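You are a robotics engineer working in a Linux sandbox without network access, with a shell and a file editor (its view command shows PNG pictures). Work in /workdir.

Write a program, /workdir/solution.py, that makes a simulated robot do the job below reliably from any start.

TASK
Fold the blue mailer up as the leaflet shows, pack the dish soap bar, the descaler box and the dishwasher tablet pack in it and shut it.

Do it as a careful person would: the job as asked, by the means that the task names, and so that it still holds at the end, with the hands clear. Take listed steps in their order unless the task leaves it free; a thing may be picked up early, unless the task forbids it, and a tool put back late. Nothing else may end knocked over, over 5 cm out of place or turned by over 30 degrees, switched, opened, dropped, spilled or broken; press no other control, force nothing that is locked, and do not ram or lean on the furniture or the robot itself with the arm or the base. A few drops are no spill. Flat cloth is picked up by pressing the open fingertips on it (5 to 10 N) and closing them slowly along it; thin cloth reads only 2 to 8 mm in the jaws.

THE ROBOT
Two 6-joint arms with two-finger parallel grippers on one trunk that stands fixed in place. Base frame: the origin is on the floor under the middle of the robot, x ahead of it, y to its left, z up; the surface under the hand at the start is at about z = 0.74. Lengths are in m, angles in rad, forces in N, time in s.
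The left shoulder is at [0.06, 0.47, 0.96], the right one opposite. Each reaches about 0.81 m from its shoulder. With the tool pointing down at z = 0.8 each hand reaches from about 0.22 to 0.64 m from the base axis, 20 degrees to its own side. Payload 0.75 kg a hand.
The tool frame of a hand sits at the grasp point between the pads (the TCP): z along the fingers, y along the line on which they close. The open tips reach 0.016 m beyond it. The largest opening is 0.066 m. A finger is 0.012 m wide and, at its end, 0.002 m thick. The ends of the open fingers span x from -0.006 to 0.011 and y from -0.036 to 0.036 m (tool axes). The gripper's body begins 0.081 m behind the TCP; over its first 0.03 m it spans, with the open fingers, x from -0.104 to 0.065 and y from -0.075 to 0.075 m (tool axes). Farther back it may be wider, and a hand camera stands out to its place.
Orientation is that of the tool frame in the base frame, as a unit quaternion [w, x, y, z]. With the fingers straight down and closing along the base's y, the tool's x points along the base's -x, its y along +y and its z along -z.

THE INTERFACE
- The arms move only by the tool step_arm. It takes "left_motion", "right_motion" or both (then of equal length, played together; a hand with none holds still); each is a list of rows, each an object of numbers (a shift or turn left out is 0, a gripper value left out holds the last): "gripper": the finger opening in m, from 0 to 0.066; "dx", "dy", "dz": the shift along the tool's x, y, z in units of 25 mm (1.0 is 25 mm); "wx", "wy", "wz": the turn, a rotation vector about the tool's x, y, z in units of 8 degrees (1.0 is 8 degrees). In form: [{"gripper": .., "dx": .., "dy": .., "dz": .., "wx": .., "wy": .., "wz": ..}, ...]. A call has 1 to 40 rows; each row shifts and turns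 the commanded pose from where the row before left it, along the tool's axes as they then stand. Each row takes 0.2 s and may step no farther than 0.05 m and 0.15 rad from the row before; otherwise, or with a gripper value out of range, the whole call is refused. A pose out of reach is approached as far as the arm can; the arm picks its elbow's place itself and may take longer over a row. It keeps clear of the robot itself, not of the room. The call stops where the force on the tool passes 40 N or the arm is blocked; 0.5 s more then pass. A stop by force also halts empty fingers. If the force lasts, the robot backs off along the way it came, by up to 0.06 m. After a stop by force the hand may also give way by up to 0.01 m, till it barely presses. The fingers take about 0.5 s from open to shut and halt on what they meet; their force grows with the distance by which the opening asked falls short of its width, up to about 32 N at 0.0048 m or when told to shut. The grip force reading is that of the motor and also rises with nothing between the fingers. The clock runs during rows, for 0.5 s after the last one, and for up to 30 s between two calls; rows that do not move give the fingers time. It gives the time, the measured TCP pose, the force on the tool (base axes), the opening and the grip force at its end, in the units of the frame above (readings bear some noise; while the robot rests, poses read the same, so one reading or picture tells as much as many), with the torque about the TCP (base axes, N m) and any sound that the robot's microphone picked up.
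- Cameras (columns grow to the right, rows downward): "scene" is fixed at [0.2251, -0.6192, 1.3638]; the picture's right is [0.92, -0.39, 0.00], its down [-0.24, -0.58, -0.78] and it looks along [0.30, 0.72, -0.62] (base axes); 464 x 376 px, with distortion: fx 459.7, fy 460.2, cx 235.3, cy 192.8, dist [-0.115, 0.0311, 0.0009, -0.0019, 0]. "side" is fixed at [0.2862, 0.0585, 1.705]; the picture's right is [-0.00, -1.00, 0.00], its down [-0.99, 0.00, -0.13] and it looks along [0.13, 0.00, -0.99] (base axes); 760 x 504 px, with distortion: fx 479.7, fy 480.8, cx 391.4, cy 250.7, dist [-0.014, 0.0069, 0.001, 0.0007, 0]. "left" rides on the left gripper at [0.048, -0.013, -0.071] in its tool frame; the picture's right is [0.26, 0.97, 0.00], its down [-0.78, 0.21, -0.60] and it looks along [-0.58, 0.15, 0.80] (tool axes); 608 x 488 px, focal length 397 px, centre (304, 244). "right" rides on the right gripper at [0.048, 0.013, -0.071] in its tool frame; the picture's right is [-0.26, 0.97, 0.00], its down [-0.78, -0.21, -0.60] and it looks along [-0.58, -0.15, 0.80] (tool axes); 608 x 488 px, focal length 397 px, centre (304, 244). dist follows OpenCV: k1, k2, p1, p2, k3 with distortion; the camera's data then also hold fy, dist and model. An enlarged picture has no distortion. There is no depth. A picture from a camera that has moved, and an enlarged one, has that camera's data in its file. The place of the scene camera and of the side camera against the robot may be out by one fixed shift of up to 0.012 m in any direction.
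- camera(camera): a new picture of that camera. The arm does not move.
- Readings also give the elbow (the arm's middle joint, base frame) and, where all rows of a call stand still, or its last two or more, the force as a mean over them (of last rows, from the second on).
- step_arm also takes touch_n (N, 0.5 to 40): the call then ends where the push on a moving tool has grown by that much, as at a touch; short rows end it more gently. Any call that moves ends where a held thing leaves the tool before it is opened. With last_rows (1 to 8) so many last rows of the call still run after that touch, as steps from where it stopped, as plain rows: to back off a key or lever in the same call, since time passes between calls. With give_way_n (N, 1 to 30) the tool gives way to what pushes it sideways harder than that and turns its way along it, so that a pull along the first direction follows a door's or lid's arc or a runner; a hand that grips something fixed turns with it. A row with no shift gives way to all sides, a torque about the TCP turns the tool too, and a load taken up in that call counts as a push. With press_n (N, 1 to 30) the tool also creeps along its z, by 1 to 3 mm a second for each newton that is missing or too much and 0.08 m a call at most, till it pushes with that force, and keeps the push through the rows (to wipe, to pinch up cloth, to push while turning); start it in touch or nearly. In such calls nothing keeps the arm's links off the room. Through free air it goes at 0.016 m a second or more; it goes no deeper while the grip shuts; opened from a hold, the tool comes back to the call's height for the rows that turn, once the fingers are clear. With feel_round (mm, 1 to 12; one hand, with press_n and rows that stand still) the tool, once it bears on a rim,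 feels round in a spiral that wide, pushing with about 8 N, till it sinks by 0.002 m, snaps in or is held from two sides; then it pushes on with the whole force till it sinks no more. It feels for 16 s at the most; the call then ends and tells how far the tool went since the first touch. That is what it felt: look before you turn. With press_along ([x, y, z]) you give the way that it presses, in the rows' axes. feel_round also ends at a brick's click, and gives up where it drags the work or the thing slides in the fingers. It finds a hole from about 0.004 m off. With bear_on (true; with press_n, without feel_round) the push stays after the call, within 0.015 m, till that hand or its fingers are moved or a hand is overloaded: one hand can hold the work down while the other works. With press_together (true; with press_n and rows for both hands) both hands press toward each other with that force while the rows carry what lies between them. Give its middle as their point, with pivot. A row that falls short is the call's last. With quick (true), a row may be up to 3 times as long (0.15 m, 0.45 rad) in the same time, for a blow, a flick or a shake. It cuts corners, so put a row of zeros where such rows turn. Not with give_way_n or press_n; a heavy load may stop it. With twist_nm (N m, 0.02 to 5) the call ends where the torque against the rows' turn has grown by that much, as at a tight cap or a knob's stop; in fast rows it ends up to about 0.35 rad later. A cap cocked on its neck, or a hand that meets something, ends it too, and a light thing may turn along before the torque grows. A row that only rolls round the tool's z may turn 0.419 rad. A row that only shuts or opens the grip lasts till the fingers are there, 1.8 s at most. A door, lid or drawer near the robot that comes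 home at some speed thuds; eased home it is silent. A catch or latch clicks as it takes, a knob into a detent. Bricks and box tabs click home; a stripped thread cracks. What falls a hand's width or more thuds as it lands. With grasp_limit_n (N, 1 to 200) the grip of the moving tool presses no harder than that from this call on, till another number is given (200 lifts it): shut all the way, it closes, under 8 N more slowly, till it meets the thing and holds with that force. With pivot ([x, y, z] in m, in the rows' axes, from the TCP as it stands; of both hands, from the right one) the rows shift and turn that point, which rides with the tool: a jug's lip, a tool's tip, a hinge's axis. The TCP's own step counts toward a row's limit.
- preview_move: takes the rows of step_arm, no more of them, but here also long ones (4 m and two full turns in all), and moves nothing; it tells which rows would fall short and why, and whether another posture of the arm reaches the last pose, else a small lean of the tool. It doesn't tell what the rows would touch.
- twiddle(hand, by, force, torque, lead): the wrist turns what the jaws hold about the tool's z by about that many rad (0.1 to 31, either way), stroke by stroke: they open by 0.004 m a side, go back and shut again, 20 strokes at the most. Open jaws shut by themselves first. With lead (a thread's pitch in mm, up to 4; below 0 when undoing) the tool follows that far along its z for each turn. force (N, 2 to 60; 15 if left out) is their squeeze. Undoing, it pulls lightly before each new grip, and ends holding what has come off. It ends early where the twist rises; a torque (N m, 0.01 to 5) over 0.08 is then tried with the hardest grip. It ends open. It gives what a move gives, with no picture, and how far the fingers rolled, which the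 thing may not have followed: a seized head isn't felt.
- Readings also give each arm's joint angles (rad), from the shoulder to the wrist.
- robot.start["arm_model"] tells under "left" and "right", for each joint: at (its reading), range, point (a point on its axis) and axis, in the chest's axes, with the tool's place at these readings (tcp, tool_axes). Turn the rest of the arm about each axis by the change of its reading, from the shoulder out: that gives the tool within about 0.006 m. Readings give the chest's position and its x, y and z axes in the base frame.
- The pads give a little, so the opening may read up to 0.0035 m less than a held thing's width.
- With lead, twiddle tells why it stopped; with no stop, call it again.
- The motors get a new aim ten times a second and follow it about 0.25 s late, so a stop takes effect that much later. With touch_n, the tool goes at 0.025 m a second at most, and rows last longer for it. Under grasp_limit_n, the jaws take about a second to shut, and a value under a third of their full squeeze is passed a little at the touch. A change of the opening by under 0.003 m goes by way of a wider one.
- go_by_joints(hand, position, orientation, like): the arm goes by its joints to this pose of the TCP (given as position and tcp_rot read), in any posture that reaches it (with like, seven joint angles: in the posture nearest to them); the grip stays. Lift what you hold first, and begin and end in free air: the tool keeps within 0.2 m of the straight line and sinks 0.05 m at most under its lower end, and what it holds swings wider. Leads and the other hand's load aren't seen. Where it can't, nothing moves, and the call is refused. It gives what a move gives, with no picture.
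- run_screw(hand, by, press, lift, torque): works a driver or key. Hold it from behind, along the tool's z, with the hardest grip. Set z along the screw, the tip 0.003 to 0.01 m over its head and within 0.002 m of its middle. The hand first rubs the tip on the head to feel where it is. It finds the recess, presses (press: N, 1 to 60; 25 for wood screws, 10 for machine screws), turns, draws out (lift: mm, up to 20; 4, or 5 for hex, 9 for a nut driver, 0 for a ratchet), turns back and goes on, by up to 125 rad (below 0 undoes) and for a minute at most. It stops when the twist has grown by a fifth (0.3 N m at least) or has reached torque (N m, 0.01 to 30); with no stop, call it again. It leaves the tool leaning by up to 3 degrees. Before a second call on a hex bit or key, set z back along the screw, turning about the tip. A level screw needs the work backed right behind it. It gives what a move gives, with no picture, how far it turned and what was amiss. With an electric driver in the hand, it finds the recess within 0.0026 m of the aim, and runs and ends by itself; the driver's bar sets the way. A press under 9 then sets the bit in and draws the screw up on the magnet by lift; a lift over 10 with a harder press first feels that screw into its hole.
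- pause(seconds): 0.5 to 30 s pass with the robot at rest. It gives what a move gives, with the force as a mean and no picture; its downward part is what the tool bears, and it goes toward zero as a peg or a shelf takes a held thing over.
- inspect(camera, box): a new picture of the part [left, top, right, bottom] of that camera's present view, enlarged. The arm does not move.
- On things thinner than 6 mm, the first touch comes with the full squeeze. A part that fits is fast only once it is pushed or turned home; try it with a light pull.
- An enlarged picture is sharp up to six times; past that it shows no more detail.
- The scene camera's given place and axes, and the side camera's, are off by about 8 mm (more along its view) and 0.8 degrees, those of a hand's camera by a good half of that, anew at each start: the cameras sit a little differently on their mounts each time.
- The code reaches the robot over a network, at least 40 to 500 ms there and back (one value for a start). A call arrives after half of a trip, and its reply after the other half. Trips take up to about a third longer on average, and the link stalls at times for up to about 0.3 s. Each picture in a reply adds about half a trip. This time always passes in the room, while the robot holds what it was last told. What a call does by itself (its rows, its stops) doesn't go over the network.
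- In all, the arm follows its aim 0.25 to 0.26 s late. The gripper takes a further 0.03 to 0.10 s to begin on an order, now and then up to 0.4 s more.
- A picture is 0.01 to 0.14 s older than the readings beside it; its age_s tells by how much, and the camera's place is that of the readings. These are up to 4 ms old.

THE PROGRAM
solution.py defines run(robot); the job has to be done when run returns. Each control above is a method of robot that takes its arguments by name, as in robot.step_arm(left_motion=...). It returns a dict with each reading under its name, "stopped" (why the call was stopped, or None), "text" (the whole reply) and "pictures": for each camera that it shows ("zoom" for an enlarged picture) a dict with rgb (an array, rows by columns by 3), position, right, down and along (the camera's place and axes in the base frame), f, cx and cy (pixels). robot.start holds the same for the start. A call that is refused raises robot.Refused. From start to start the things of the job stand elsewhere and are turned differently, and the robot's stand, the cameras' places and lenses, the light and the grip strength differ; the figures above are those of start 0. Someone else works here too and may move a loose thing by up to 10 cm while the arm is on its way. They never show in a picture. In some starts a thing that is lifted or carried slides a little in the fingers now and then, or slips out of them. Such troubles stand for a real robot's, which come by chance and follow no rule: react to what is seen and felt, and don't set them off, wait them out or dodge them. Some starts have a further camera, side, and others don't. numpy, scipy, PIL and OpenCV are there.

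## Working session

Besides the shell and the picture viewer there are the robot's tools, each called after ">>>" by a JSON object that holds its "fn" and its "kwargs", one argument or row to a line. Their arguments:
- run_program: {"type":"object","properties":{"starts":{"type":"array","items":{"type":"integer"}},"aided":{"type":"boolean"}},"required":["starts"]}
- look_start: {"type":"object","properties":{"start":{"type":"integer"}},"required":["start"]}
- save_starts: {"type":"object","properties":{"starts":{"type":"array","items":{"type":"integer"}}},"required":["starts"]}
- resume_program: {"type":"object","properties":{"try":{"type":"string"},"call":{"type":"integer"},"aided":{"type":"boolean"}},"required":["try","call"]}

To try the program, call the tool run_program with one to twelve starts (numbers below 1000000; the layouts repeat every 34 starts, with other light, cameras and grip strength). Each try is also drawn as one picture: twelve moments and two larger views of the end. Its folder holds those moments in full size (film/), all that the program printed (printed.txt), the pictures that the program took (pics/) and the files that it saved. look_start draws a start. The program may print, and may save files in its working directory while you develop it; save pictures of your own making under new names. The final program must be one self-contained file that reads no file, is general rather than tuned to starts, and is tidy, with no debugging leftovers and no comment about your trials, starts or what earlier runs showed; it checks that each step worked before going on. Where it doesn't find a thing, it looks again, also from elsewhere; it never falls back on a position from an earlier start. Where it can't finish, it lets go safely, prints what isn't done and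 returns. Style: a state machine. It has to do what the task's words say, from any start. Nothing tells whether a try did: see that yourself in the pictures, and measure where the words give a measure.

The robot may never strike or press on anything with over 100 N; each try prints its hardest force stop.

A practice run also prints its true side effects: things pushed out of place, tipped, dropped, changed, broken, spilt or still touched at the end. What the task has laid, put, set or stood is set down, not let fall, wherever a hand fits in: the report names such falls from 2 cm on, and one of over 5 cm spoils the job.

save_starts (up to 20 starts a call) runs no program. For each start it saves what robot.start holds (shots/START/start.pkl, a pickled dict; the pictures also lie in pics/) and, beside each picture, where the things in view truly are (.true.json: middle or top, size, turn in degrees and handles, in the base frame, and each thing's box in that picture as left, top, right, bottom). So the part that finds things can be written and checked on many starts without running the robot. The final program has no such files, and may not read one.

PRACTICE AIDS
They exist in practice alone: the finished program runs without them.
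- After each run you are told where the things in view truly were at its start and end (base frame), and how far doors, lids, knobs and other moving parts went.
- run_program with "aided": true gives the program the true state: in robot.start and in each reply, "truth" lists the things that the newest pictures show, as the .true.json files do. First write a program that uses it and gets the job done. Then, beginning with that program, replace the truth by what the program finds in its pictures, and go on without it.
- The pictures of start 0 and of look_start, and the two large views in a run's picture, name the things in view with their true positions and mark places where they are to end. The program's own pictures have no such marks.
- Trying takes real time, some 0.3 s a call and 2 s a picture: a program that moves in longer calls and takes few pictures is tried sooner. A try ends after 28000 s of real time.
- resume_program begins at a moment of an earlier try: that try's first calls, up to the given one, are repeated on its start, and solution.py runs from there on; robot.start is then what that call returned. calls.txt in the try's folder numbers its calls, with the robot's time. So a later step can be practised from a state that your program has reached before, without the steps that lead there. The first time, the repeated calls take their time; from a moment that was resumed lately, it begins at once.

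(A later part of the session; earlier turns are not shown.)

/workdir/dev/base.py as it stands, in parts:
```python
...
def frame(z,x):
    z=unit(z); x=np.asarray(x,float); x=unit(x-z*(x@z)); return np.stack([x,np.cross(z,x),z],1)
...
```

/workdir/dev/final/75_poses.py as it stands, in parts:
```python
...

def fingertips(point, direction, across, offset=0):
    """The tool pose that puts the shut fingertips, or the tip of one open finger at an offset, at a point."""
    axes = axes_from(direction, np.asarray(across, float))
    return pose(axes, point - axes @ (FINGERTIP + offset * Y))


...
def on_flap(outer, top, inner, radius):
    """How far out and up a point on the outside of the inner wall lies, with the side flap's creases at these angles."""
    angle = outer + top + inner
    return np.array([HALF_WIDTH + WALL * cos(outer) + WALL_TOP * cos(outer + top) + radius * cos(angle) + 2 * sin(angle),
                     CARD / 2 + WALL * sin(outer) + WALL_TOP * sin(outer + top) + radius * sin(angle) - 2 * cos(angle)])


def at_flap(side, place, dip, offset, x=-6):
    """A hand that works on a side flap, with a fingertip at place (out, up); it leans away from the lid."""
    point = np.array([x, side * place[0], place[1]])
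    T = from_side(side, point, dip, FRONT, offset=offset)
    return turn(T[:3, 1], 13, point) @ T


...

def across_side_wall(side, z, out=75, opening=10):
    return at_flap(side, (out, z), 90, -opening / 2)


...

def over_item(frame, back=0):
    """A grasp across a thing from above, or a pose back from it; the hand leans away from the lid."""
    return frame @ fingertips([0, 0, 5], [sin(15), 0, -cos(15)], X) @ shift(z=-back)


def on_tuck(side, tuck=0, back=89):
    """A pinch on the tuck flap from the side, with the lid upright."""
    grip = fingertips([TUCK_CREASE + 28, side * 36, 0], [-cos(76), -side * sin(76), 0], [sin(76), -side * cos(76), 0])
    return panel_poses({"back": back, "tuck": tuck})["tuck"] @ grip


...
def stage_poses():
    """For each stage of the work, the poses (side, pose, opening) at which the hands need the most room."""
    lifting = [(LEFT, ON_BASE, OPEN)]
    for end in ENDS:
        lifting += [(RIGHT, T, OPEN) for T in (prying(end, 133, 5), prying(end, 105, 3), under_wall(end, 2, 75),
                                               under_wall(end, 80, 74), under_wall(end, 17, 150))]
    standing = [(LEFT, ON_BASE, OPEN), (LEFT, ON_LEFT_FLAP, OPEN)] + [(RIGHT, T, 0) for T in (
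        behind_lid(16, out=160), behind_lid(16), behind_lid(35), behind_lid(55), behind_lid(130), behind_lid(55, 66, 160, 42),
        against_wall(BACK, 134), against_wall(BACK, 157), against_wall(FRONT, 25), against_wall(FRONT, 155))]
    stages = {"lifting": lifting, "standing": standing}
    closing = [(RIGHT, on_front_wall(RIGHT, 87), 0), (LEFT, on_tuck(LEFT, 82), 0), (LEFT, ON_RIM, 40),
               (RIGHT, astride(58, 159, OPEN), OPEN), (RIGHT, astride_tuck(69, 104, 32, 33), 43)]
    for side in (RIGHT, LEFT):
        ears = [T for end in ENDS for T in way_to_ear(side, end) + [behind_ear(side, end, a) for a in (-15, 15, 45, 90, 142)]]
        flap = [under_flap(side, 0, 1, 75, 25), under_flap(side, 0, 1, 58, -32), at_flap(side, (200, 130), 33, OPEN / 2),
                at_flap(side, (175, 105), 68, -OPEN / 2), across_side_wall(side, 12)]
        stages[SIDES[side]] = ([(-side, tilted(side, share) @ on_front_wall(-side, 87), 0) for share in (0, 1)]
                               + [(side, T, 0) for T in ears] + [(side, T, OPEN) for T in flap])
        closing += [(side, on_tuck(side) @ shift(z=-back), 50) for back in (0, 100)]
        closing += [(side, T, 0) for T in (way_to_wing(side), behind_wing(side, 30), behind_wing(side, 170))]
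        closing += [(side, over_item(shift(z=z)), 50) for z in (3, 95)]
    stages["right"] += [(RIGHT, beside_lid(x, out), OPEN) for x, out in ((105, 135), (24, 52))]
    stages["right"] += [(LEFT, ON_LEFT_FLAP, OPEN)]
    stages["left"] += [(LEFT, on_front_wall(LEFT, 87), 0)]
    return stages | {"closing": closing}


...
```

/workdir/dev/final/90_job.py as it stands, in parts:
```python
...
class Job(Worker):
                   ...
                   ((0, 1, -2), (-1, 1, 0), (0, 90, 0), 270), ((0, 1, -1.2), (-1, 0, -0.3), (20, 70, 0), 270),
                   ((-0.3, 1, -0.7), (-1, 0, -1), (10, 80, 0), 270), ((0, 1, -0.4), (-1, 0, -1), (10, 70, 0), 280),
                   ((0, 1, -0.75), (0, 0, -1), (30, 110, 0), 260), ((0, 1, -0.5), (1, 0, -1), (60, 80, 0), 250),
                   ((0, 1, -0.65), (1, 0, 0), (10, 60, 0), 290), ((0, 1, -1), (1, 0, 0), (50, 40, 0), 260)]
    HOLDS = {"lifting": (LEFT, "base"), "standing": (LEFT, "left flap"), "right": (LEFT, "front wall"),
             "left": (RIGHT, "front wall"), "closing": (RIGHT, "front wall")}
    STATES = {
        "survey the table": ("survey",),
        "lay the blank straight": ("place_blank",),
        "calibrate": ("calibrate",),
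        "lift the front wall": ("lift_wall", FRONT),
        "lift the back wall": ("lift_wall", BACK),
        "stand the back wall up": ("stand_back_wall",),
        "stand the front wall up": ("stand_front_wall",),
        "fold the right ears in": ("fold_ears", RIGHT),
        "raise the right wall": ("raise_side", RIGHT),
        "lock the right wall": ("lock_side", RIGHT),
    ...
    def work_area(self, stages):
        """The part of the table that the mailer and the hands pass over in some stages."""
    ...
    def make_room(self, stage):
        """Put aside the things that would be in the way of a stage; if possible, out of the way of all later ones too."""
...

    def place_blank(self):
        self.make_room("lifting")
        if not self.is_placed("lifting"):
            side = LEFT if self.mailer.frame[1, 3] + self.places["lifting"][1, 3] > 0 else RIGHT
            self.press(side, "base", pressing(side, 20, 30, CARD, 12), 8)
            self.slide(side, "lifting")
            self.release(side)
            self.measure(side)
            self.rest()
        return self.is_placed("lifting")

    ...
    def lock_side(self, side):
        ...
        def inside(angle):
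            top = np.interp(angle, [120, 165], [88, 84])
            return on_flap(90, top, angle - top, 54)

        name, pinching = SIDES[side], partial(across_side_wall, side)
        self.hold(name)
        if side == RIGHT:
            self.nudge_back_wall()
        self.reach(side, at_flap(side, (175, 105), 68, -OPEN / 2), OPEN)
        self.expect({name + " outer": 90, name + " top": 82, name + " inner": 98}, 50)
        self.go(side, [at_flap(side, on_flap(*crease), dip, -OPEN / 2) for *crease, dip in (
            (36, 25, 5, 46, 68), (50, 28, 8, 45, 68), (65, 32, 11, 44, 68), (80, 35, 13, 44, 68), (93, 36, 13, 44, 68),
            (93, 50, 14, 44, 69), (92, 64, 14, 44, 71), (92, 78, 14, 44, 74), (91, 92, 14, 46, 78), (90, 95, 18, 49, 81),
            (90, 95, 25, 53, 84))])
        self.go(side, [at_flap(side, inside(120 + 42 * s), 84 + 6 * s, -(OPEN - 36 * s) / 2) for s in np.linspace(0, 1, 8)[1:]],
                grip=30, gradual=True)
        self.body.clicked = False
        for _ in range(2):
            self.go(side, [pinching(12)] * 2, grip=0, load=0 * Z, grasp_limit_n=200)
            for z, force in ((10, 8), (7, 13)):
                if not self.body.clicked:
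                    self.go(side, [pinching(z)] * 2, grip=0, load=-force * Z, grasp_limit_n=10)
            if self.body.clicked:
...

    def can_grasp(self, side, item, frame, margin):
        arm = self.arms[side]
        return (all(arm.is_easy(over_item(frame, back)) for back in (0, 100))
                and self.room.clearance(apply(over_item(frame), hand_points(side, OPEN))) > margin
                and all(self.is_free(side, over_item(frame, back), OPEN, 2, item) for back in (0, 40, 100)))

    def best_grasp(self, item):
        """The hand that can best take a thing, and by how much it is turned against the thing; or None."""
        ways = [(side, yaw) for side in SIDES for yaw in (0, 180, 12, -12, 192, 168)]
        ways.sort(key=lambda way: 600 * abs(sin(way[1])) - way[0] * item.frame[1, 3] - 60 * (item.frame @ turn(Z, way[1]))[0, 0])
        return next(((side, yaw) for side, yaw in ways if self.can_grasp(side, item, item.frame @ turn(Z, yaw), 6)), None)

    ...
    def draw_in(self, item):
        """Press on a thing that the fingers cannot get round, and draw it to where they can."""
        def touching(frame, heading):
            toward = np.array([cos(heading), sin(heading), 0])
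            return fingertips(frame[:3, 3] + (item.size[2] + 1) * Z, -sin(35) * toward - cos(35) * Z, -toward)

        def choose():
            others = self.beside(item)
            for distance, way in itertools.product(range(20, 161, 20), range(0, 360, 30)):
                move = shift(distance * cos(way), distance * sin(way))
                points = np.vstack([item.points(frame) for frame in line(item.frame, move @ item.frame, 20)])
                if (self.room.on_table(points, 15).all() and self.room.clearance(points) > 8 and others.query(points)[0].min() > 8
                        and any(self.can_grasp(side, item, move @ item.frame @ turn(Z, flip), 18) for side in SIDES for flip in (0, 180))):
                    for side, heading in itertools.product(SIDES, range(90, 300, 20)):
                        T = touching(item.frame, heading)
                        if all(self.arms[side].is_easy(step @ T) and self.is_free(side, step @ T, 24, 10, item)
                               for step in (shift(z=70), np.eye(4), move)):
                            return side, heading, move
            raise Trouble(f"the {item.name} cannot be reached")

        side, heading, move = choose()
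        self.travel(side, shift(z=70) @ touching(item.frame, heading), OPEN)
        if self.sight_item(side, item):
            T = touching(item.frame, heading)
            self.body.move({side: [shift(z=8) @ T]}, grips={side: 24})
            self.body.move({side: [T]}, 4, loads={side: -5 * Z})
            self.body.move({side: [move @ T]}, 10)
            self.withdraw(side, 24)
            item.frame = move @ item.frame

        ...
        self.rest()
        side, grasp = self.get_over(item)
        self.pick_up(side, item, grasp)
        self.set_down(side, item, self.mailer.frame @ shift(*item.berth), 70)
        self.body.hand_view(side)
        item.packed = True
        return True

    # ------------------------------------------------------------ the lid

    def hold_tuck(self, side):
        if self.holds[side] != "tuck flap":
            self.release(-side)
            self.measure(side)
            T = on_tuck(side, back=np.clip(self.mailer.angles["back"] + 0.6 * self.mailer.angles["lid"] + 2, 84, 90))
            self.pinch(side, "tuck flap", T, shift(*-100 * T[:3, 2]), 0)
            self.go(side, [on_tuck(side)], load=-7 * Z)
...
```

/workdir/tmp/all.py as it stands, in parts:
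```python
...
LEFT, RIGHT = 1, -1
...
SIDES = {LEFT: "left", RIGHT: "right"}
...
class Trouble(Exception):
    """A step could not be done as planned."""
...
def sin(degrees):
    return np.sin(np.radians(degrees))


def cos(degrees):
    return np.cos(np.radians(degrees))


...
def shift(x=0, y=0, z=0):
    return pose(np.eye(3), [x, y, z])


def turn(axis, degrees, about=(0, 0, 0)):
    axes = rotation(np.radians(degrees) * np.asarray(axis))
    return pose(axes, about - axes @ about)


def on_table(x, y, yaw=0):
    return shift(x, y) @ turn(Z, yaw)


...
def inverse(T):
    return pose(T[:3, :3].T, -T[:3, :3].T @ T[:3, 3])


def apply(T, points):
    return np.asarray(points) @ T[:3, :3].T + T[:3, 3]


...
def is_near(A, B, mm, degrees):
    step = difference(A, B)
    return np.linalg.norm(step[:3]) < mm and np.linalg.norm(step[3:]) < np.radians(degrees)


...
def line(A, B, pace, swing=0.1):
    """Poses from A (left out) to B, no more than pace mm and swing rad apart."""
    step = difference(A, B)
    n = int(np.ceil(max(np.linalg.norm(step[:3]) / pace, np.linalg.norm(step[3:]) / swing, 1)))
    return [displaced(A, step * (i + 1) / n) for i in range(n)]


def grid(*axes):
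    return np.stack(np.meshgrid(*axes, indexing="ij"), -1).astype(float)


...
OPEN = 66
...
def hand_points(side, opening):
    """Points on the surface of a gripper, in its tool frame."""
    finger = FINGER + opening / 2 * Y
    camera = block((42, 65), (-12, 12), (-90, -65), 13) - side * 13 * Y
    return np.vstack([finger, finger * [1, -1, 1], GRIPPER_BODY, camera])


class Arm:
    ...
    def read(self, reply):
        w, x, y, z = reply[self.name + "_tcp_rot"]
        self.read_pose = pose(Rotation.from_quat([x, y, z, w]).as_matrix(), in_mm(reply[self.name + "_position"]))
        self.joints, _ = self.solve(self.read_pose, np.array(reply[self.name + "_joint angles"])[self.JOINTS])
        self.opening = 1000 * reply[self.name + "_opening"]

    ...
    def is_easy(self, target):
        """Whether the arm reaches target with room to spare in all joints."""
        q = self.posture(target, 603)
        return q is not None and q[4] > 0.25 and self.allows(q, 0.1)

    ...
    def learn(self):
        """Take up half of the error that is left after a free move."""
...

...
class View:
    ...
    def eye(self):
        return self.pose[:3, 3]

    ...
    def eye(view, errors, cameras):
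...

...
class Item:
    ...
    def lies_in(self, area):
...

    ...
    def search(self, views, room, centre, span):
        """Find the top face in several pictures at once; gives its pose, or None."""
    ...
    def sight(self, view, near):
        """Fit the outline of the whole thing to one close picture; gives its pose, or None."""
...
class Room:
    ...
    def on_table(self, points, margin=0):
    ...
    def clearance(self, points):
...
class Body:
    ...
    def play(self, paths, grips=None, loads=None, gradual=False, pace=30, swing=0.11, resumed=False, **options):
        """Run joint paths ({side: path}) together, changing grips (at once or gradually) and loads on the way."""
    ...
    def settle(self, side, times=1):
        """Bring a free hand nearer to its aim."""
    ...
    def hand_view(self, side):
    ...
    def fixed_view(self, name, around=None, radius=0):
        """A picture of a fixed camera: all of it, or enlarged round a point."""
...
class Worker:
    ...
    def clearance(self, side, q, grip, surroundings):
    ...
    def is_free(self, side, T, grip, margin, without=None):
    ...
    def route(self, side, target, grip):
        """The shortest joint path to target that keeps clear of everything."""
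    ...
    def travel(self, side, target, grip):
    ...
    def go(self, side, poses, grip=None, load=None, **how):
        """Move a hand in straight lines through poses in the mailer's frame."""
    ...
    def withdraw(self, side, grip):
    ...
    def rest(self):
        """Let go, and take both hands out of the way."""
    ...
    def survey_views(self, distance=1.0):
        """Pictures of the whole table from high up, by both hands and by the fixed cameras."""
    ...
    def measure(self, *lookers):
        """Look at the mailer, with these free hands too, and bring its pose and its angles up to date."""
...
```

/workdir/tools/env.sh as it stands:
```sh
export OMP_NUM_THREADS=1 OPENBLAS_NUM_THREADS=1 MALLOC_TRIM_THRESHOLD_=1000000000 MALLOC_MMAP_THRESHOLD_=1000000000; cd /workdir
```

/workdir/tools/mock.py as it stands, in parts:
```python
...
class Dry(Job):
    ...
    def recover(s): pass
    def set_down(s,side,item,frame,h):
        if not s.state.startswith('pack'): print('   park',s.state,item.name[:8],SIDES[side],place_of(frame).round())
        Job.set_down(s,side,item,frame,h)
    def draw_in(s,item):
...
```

```bash
cd /workdir; . tools/env.sh; python3 - <<'E'
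p='dev/final/90_job.py'; s=open(p).read()
a=s.index("        self.go(side, [at_flap(side, on_flap(*crease), dip"); b=s.index("        self.go(side, [at_flap(side, inside(120")
s=s[:a]+"        self.go(side, rolling_in(side))\n"+s[b:]
s=s.replace('''        def touching(frame, heading):
            toward = np.array([cos(heading), sin(heading), 0])
            return fingertips(frame[:3, 3] + (item.size[2] + 1) * Z, -sin(35) * toward - cos(35) * Z, -toward)
''','''        def touching(heading, lean):
            toward = np.array([cos(heading), sin(heading), 0])
            return fingertips(item.frame[:3, 3] + (item.size[2] + 1) * Z, -sin(lean) * toward - cos(lean) * Z, -toward)
''').replace('''                    for side, heading in itertools.product(SIDES, range(90, 300, 20)):
                        T = touching(item.frame, heading)
''','''                    for side, *slant in itertools.product(SIDES, range(90, 320, 20), (15, 35)):
                        T = touching(*slant)
''').replace("return side, heading, move","return side, slant, move").replace("side, heading, move = choose()","side, slant, move = choose()").replace("touching(item.frame, heading)","touching(*slant)")
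s=s.replace('''    def place_blank(self):
        self.make_room("lifting")
''','''    def place_blank(self):
        for item in self.items:
            if not self.best_grasp(item):
                self.draw_in(item)
                self.rest()
        self.make_room("lifting")
''')
open(p,'w').write(s)
p='dev/final/75_poses.py'; s=open(p).read()
s=s.replace('''def across_side_wall(''','''def rolling_in(side):
    """The inner finger's way on a raised side flap, till the outer wall stands and the inner one hangs inside."""
    return [at_flap(side, on_flap(*creases), dip, -OPEN / 2) for *creases, dip in (
        (36, 25, 5, 46, 68), (50, 28, 8, 45, 68), (65, 32, 11, 44, 68), (80, 35, 13, 44, 68), (93, 36, 13, 44, 68),
        (93, 50, 14, 44, 69), (92, 64, 14, 44, 71), (92, 78, 14, 44, 74), (91, 92, 14, 46, 78), (90, 95, 18, 49, 81),
        (90, 95, 25, 53, 84))]


def across_side_wall(''')
s=s.replace("at_flap(side, (175, 105), 68, -OPEN / 2), across_side_wall(side, 12)]","at_flap(side, (175, 105), 68, -OPEN / 2), *rolling_in(side)[:6], across_side_wall(side, 12)]")
open(p,'w').write(s)
E
(timeout 570 python3 tools/mock.py 12 28 8 > tmp/m0.txt 2>&1 &  timeout 570 python3 tools/mock.py 3 23 7 > tmp/m1.txt 2>&1; wait); cat tmp/m0.txt tmp/m1.txt | sed 's/lay the blank straight//; s/cal .*t \([0-9]*\) cpu/t\1 cpu/' ; python3 tools/build.py dev/aid.py
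```

```text
start 12 [270. -37.  -1.] front 190 right -440 rack 300.0
: the descaler box cannot be reached
   GAVE UP at 
    [365 -80   0] [355 -30  10] [335  10   0] [355  10   0] [365  10   0] t52 cpu 9
start 28 [ 416. -161.   -2.] front 240 right -490 rack 245.0
   park  descaler left [600. 150.   0.]
   park  dish soa left [330. 210.  30.]
    [365 -90   0] [335 -70   0] [365 -90   0] [365 -90   0] [415 -30 -10] t1044 cpu 32
     fold the right ears in hold rack 4
start 8 [353. -85.  -5.] front 240 right -445 rack 260.0
   park  descaler left [600. 150.   0.]
   park  dish soa left [330. 300.   0.]
    [365 -80   0] [355 -20  10] [365 -70 -20] [365  10   0] [365  30   0] t1074 cpu 31
     stand the back wall up stand_back_wall leaflet 6
start 3 [ 325. -175.   12.] front 195 right -495 rack 245.0
   draw dish soa [507. 131. 107.] [487. 166. 107.]
   park  descaler left [270. 195.  90.]
   park  dishwash right [ 525. -345.    0.]
   park  dish soa left [585. 150.   0.]
    [ 395 -110   10] [335 -70   0] [365 -30   0] [365 -30   0] [415 -30 -10] t1085 cpu 32
     fold the right ears in hold rack 2
     fold the right ears in look rack 8
     raise the left wall raise_side q5 8
     fold the left wing fold_wing rack 8
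     fold the left wing look rack 8
start 23 [284. -29. -17.] front 195 right -340 rack 400.0
   park  descaler left [405. 270.   0.]
   park  dishwash right [ 570. -285.    0.]
    [ 365 -120    0] [365  10   0] [325 -10 -20] [ 325 -110   20] [365  10   0] t1094 cpu 33
     stand the back wall up overbend q5 9
     stand the back wall up stand_back_wall q5 10
start 7 [ 298. -124.   -1.] front 200 right -495 rack 255.0
   draw dish soa [611.  66. -21.] [581. 118. -21.]
   park  descaler left [285. 210.  60.]
   park  dishwash right [ 465. -360.    0.]
   park  dish soa left [600. 150.   0.]
    [ 405 -100   10] [325 -70   0] [365 -20   0] [365 -20   0] [405 -20 -10] t1110 cpu 31
     fold the right ears in hold rack 2
     fold the right ears in look rack 8
     raise the left wall raise_side q5 9
```

```bash
cd /workdir; . tools/env.sh; python3 - <<'E'
p='dev/final/75_poses.py'; s=open(p).read()
a=s.index("def over_item("); b=s.index("def on_tuck(")
s=s[:a]+'''def across_item(lean=PACKING_LEAN):
    """A grasp across a thing from above, in the thing's frame. Only with the packing lean does the hand fit into the box."""
    return fingertips([0, 0, 5], [sin(lean), 0, -cos(lean)], X)


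'''+s[b:]
s=s.replace("over_item(shift(z=z))","shift(z=z) @ across_item()")
s=s.replace("def fingertips(point","PACKING_LEAN = 15\n\n\ndef fingertips(point",1)
open(p,'w').write(s)
p='dev/final/90_job.py'; s=open(p).read()
a=s.index("    def can_grasp(self"); b=s.index("    # ------------------------------------------------------------ the lid")
s=s[:a]+'''    def can_grasp(self, side, item, T, margin):
        return (all(self.arms[side].is_easy(T @ shift(z=-back)) for back in (0, 100))
                and self.room.clearance(apply(T, hand_points(side, OPEN))) > margin
                and all(self.is_free(side, T @ shift(z=-back), OPEN, 2, item) for back in (0, 40, 100)))

    def best_grasp(self, item, frame, leans=(PACKING_LEAN, 0, -25, 35), margin=6):
        """The best way (side, the thing's frame, lean) to take a thing that lies at frame, or None."""
        ways = itertools.product(leans, sorted(SIDES, key=lambda side: -side * frame[1, 3]),
                                 sorted((frame, frame @ turn(Z, 180)), key=lambda way: -way[0, 0]))
        return next(((side, way, lean) for lean, side, way in ways if self.can_grasp(side, item, way @ across_item(lean), margin)), None)

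    def beside(self, item):
        return cKDTree(np.vstack([other.points() for other in self.items if other is not item] + [self.mailer.points()]))

    def free_place(self, side, item, lean, stages):
        """The nearest good place for a thing, out of the way for as many of the stages as possible."""
        others = self.beside(item)
        places = grid(np.arange(225, 660, 15), np.arange(-480, self.room.rack + 130, 15), np.arange(-180, 180, 30)).reshape(-1, 3)
        places = places[np.argsort(np.linalg.norm(places[:, :2] - item.frame[:2, 3], axis=1) + 0.2 * np.abs(places[:, 2]))]
        outline = item.points(np.eye(4))[::3]
        for count in range(len(stages), 0, -1):
            area = self.work_area(stages[:count])
            if lean == PACKING_LEAN and not item.lies_in(area):
                return item.frame
            for place in places[area.query(places[:, :2], distance_upper_bound=50)[0] > 38]:
                frame = on_table(*place)
                points = apply(frame, outline)
                if (self.room.on_table(points, 15).all() and self.room.clearance(points) > 20
                        and area.query(points[:, :2], distance_upper_bound=30)[0].min() > 20
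                        and others.query(points, distance_upper_bound=40)[0].min() > 30
                        and self.can_grasp(side, item, frame @ across_item(lean), 14)
                        and self.best_grasp(item, frame, [PACKING_LEAN], 14)):
                    return frame
        raise Trouble(f"there is no free place for the {item.name}")

    def find_again(self, item):
        self.rest()
        frame = item.search(self.survey_views(), self.room, (470, 10), (260, 430))
        if frame is None:
            raise Trouble(f"the {item.name} is not to be seen")
        item.frame = frame

    def sight_item(self, side, item):
        """Look at a thing from where the hand is; tells whether it still lies where it was thought to."""
        view = self.body.hand_view(side)
        frame = item.sight(view, item.frame)
        if frame is None:
            views = [view] + [self.body.fixed_view(name) for name in self.body.fixed]
            frame = item.search(views, self.room, item.frame[:2, 3], (130, 130))
        if frame is None:
            self.find_again(item)
            return False
        frame = frame @ turn(Z, 180 * (frame[:3, 0] @ item.frame[:3, 0] < 0))
        still, item.frame = is_near(frame, item.frame, 10, 12), frame
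        return still

    def draw_in(self, item):
        """Press on a thing that the fingers cannot get round, and draw it to where they can."""
        def touching(heading, lean):
            toward = np.array([cos(heading), sin(heading), 0])
            return fingertips(item.frame[:3, 3] + (item.size[2] + 1) * Z, -sin(lean) * toward - cos(lean) * Z, -toward)

        def choose():
            others = self.beside(item)
            for distance, way in itertools.product(range(40, 161, 20), range(0, 360, 30)):
                move = shift(distance * cos(way), distance * sin(way))
                points = np.vstack([item.points(frame) for frame in line(item.frame, move @ item.frame, 20)])
                if (self.room.on_table(points, 15).all() and self.room.clearance(points) > 8 and others.query(points)[0].min() > 8
                        and self.best_grasp(item, shift(*-0.3 * move[:3, 3]) @ move @ item.frame)
                        and self.best_grasp(item, move @ item.frame, margin=14)):
                    for side, *slant in itertools.product(SIDES, range(90, 320, 20), (15, 35)):
                        poses = [step @ touching(*slant) for step in (shift(z=70), np.eye(4), move)]
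                        if all(self.arms[side].is_easy(T) and self.is_free(side, T, 24, 10, item) for T in poses):
                            return side, slant, move
            raise Trouble(f"the {item.name} cannot be reached")

        side, slant, move = choose()
        self.travel(side, shift(z=70) @ touching(*slant), OPEN)
        if self.sight_item(side, item):
            T = touching(*slant)
            self.body.move({side: [shift(z=8) @ T]}, grips={side: 24})
            self.body.move({side: [T]}, 4, loads={side: -5 * Z})
            self.body.move({side: [move @ T]}, 10)
            self.withdraw(side, 24)
            item.frame = move @ item.frame

    def get_over(self, item):
        """Bring a hand over a thing and see where exactly it lies; gives the hand's side and its lean."""
        for _ in range(7):
            self.rest()
            if grasp := self.best_grasp(item, item.frame):
                side, item.frame, lean = grasp
                self.travel(side, item.frame @ across_item(lean) @ shift(z=-100), OPEN)
                if self.sight_item(side, item):
                    return side, lean
            else:
                self.draw_in(item)
        raise Trouble(f"no hand got over the {item.name}")

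    def pick_up(self, side, item, lean):
        arm, T = self.arms[side], item.frame @ across_item(lean)
        self.body.move({side: [T @ shift(z=-28)]})
        self.body.settle(side)
        self.body.move({side: [T]}, 10)
        self.body.move({side: [T]}, grips={side: 0})
        if not -4 < arm.opening - item.size[1] < 2.5:
            raise Trouble(f"the {arm.name} hand did not get hold of the {item.name}")
        arm.grip, arm.held, self.holds[side] = item.size[1], item.points(inverse(across_item(lean))), item
        self.body.move({side: [shift(z=35) @ T]})

    def set_down(self, side, item, lean, frame, height):
        arm, T = self.arms[side], frame @ across_item(lean)
        above = shift(z=height) @ T
        approach = shift(*25 * (Z - frame[:3, 0])) @ above
        item.frame = None
        self.body.play({side: self.route(side, approach, arm.grip)})
        arm.learn()
        self.body.move({side: [above]})
        self.body.settle(side)
        self.body.move({side: [shift(z=3) @ T]}, 10)
        self.body.move({side: [arm.aim] * 2}, grips={side: item.size[1] + 7})
        arm.held, self.holds[side], item.frame = arm.held[:0], None, frame
        self.body.move({side: [above, approach]})

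    def put_aside(self, item, side, lean, stages):
        frame = self.free_place(side, item, lean, stages)
        if frame is not item.frame:
            self.pick_up(side, item, lean)
            self.set_down(side, item, lean, frame, 25)
        self.rest()

    def pack(self, index):
        item = self.items[index]
        self.rest()
        self.measure(RIGHT if index == 1 else LEFT)
        side, lean = self.get_over(item)
        if lean != PACKING_LEAN:
            self.put_aside(item, side, lean, ["closing"])
            side, lean = self.get_over(item)
        if lean != PACKING_LEAN:
            return False
        self.pick_up(side, item, lean)
        self.set_down(side, item, lean, self.mailer.frame @ shift(*item.berth), 70)
        self.body.hand_view(side)
        item.packed = True
        return True

'''+s[b:]
s=s.replace('''                self.rest()
                side, grasp = self.get_over(item)
                frame = self.free_place(side, item, stages)
                if frame is not None:
                    self.pick_up(side, item, grasp)
                    self.set_down(side, item, frame, 25)
                self.rest()
''','''                self.put_aside(item, *self.get_over(item), stages)
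''').replace('''        for item in self.items:
            if not self.best_grasp(item):
                self.draw_in(item)
                self.rest()
        self.make_room("lifting")
''','''        self.make_room("lifting")
''')
open(p,'w').write(s)
p='tools/mock.py'; s=open(p).read()
s=s.replace("def set_down(s,side,item,frame,h):","def set_down(s,side,item,lean,frame,h):").replace("Job.set_down(s,side,item,frame,h)","Job.set_down(s,side,item,lean,frame,h)").replace("if not s.state.startswith('pack'): print('   park',s.state,","if h<70: print('   park',s.state[:8],lean,")
open(p,'w').write(s)
E
(timeout 570 python3 tools/mock.py 12 28 0 24 26 22 > tmp/m0.txt 2>&1 &  timeout 570 python3 tools/mock.py 3 33 7 27 17 9 > tmp/m1.txt 2>&1; wait); cat tmp/m0.txt tmp/m1.txt | sed 's/lay the blank straight//; s/cal .*t \([0-9]*\) cpu/t\1 cpu/' ; python3 tools/build.py dev/aid.py
```

```text
start 12 [270. -37.  -1.] front 190 right -440 rack 300.0
   park lay the  15 dishwash right [ 555. -270.   30.]
   park lay the  15 dish soa left [450. 225.  90.]
   park pack the -25 descaler left [270. 270. -90.]
    [365 -80   0] [355 -30  10] [335  10   0] [355  10   0] [365  10   0] t1078 cpu 24
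start 28 [ 416. -161.   -2.] front 240 right -490 rack 245.0
   park lay the  15 descaler left [600. 150.   0.]
   park lay the  15 dish soa left [330. 210.  30.]
    [365 -90   0] [335 -70   0] [365 -90   0] [365 -90   0] [415 -30 -10] t1044 cpu 22
     fold the right ears in hold rack 4
start 0 [348. -39.  19.] front 240 right -395 rack 350.0
   park lay the  15 descaler left [585. 270.  30.]
   park lay the  0 dishwash right [ 510. -300.    0.]
   park lay the  15 dish soa left [360. 300.   0.]
    [365  10   0] [365  10   0] [365   0   0] [365   0   0] [365   0   0] t1021 cpu 22
start 24 [392.  61. -20.] front 255 right -350 rack 370.0
   park lay the  15 dish soa left [390. 315.  30.]
   draw dishwash [ 610. -163.  -76.] [ 550. -163.  -76.]
    [365  10   0] [365  10   0] [365   0   0] [365   0   0] [365   0   0] t981 cpu 25
start 26 [299. -33. -13.] front 185 right -400 rack 280.0
   park lay the  15 dishwash right [ 360. -330.   60.]
   park lay the  15 dish soa left [600. 165.   0.]
   draw descaler [ 509.  270. -156.] [ 539.  218. -156.]
    [365 -50   0] [365 -50   0] [365 -50   0] [365 -50   0] [365   0   0] t1057 cpu 27
start 22 [305.  25.  -1.] front 185 right -345 rack 405.0
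   park lay the  15 descaler left [465. 300.   0.]
   park lay the  15 dishwash right [ 510. -285.    0.]
    [365  10   0] [365  10   0] [355   0   0] [355   0   0] [365  10   0] t1014 cpu 26
start 3 [ 325. -175.   12.] front 195 right -495 rack 245.0
   park lay the  15 descaler left [270. 195.  90.]
   park lay the  15 dishwash right [ 525. -345.    0.]
   park lay the  0 dish soa left [495. 135.  30.]
   park lift the 15 dish soa left [585. 150.   0.]
    [ 395 -110   10] [335 -70   0] [365 -30   0] [365 -30   0] [415 -30 -10] t1086 cpu 32
     fold the right ears in hold rack 2
     fold the right ears in look rack 8
     raise the left wall raise_side q5 8
     fold the left wing fold_wing rack 8
     fold the left wing look rack 8
start 33 [398. -27.  34.] front 240 right -390 rack 350.0
   park lay the  15 descaler left [585. 270.  30.]
   park pack the -25 dishwash right [ 645. -240. -120.]
    [365  10   0] [365  10   0] [365   0   0] [365   0   0] [365   0   0] t988 cpu 21
start 7 [ 298. -124.   -1.] front 200 right -495 rack 255.0
   park lay the  15 descaler left [600. 180.  30.]
   park lay the  15 dishwash right [ 465. -360.    0.]
   park lay the  35 dish soa left [270. 225.  90.]
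    [ 405 -100   10] [325 -70   0] [365 -20   0] [365 -20   0] [405 -20 -10] t1087 cpu 29
     fold the right ears in hold rack 2
     fold the right ears in look rack 8
     raise the left wall raise_side q5 9
start 27 [402. -60. -21.] front 280 right -390 rack 355.0
   park lay the  -25 descaler left [ 645.  225. -180.]
   draw dish soa [ 390.  299. -152.] [ 430.  299. -152.]
    [405   0   0] [405   0   0] [375 -20   0] [375 -20   0] [405   0   0] t1008 cpu 23
start 17 [ 331. -111.   16.] front 240 right -440 rack 300.0
   park lay the  0 descaler left [300. 315.  60.]
   park lay the  15 dish soa left [330. 420. -60.]
   park pack the -25 dishwash right [ 630. -270. -120.]
    [365 -40   0] [365 -40   0] [365 -40   0] [365 -40   0] [365  10   0] t1041 cpu 27
start 9 [381. -39. -36.] front 235 right -455 rack 295.0
   draw descaler [318. 267. -27.] [298. 232. -27.]
   park lay the  15 descaler left [300. 270.  60.]
   park lay the  15 dish soa left [585. 225.  30.]
    [365 -40   0] [365 -40   0] [365 -40   0] [365 -40   0] [365  10   0] t1037 cpu 25
```

```bash
cd /workdir; . tools/env.sh; python3 tools/build.py dev/aid.py; wc -l solution.py
```

```text
1916 solution.py
```

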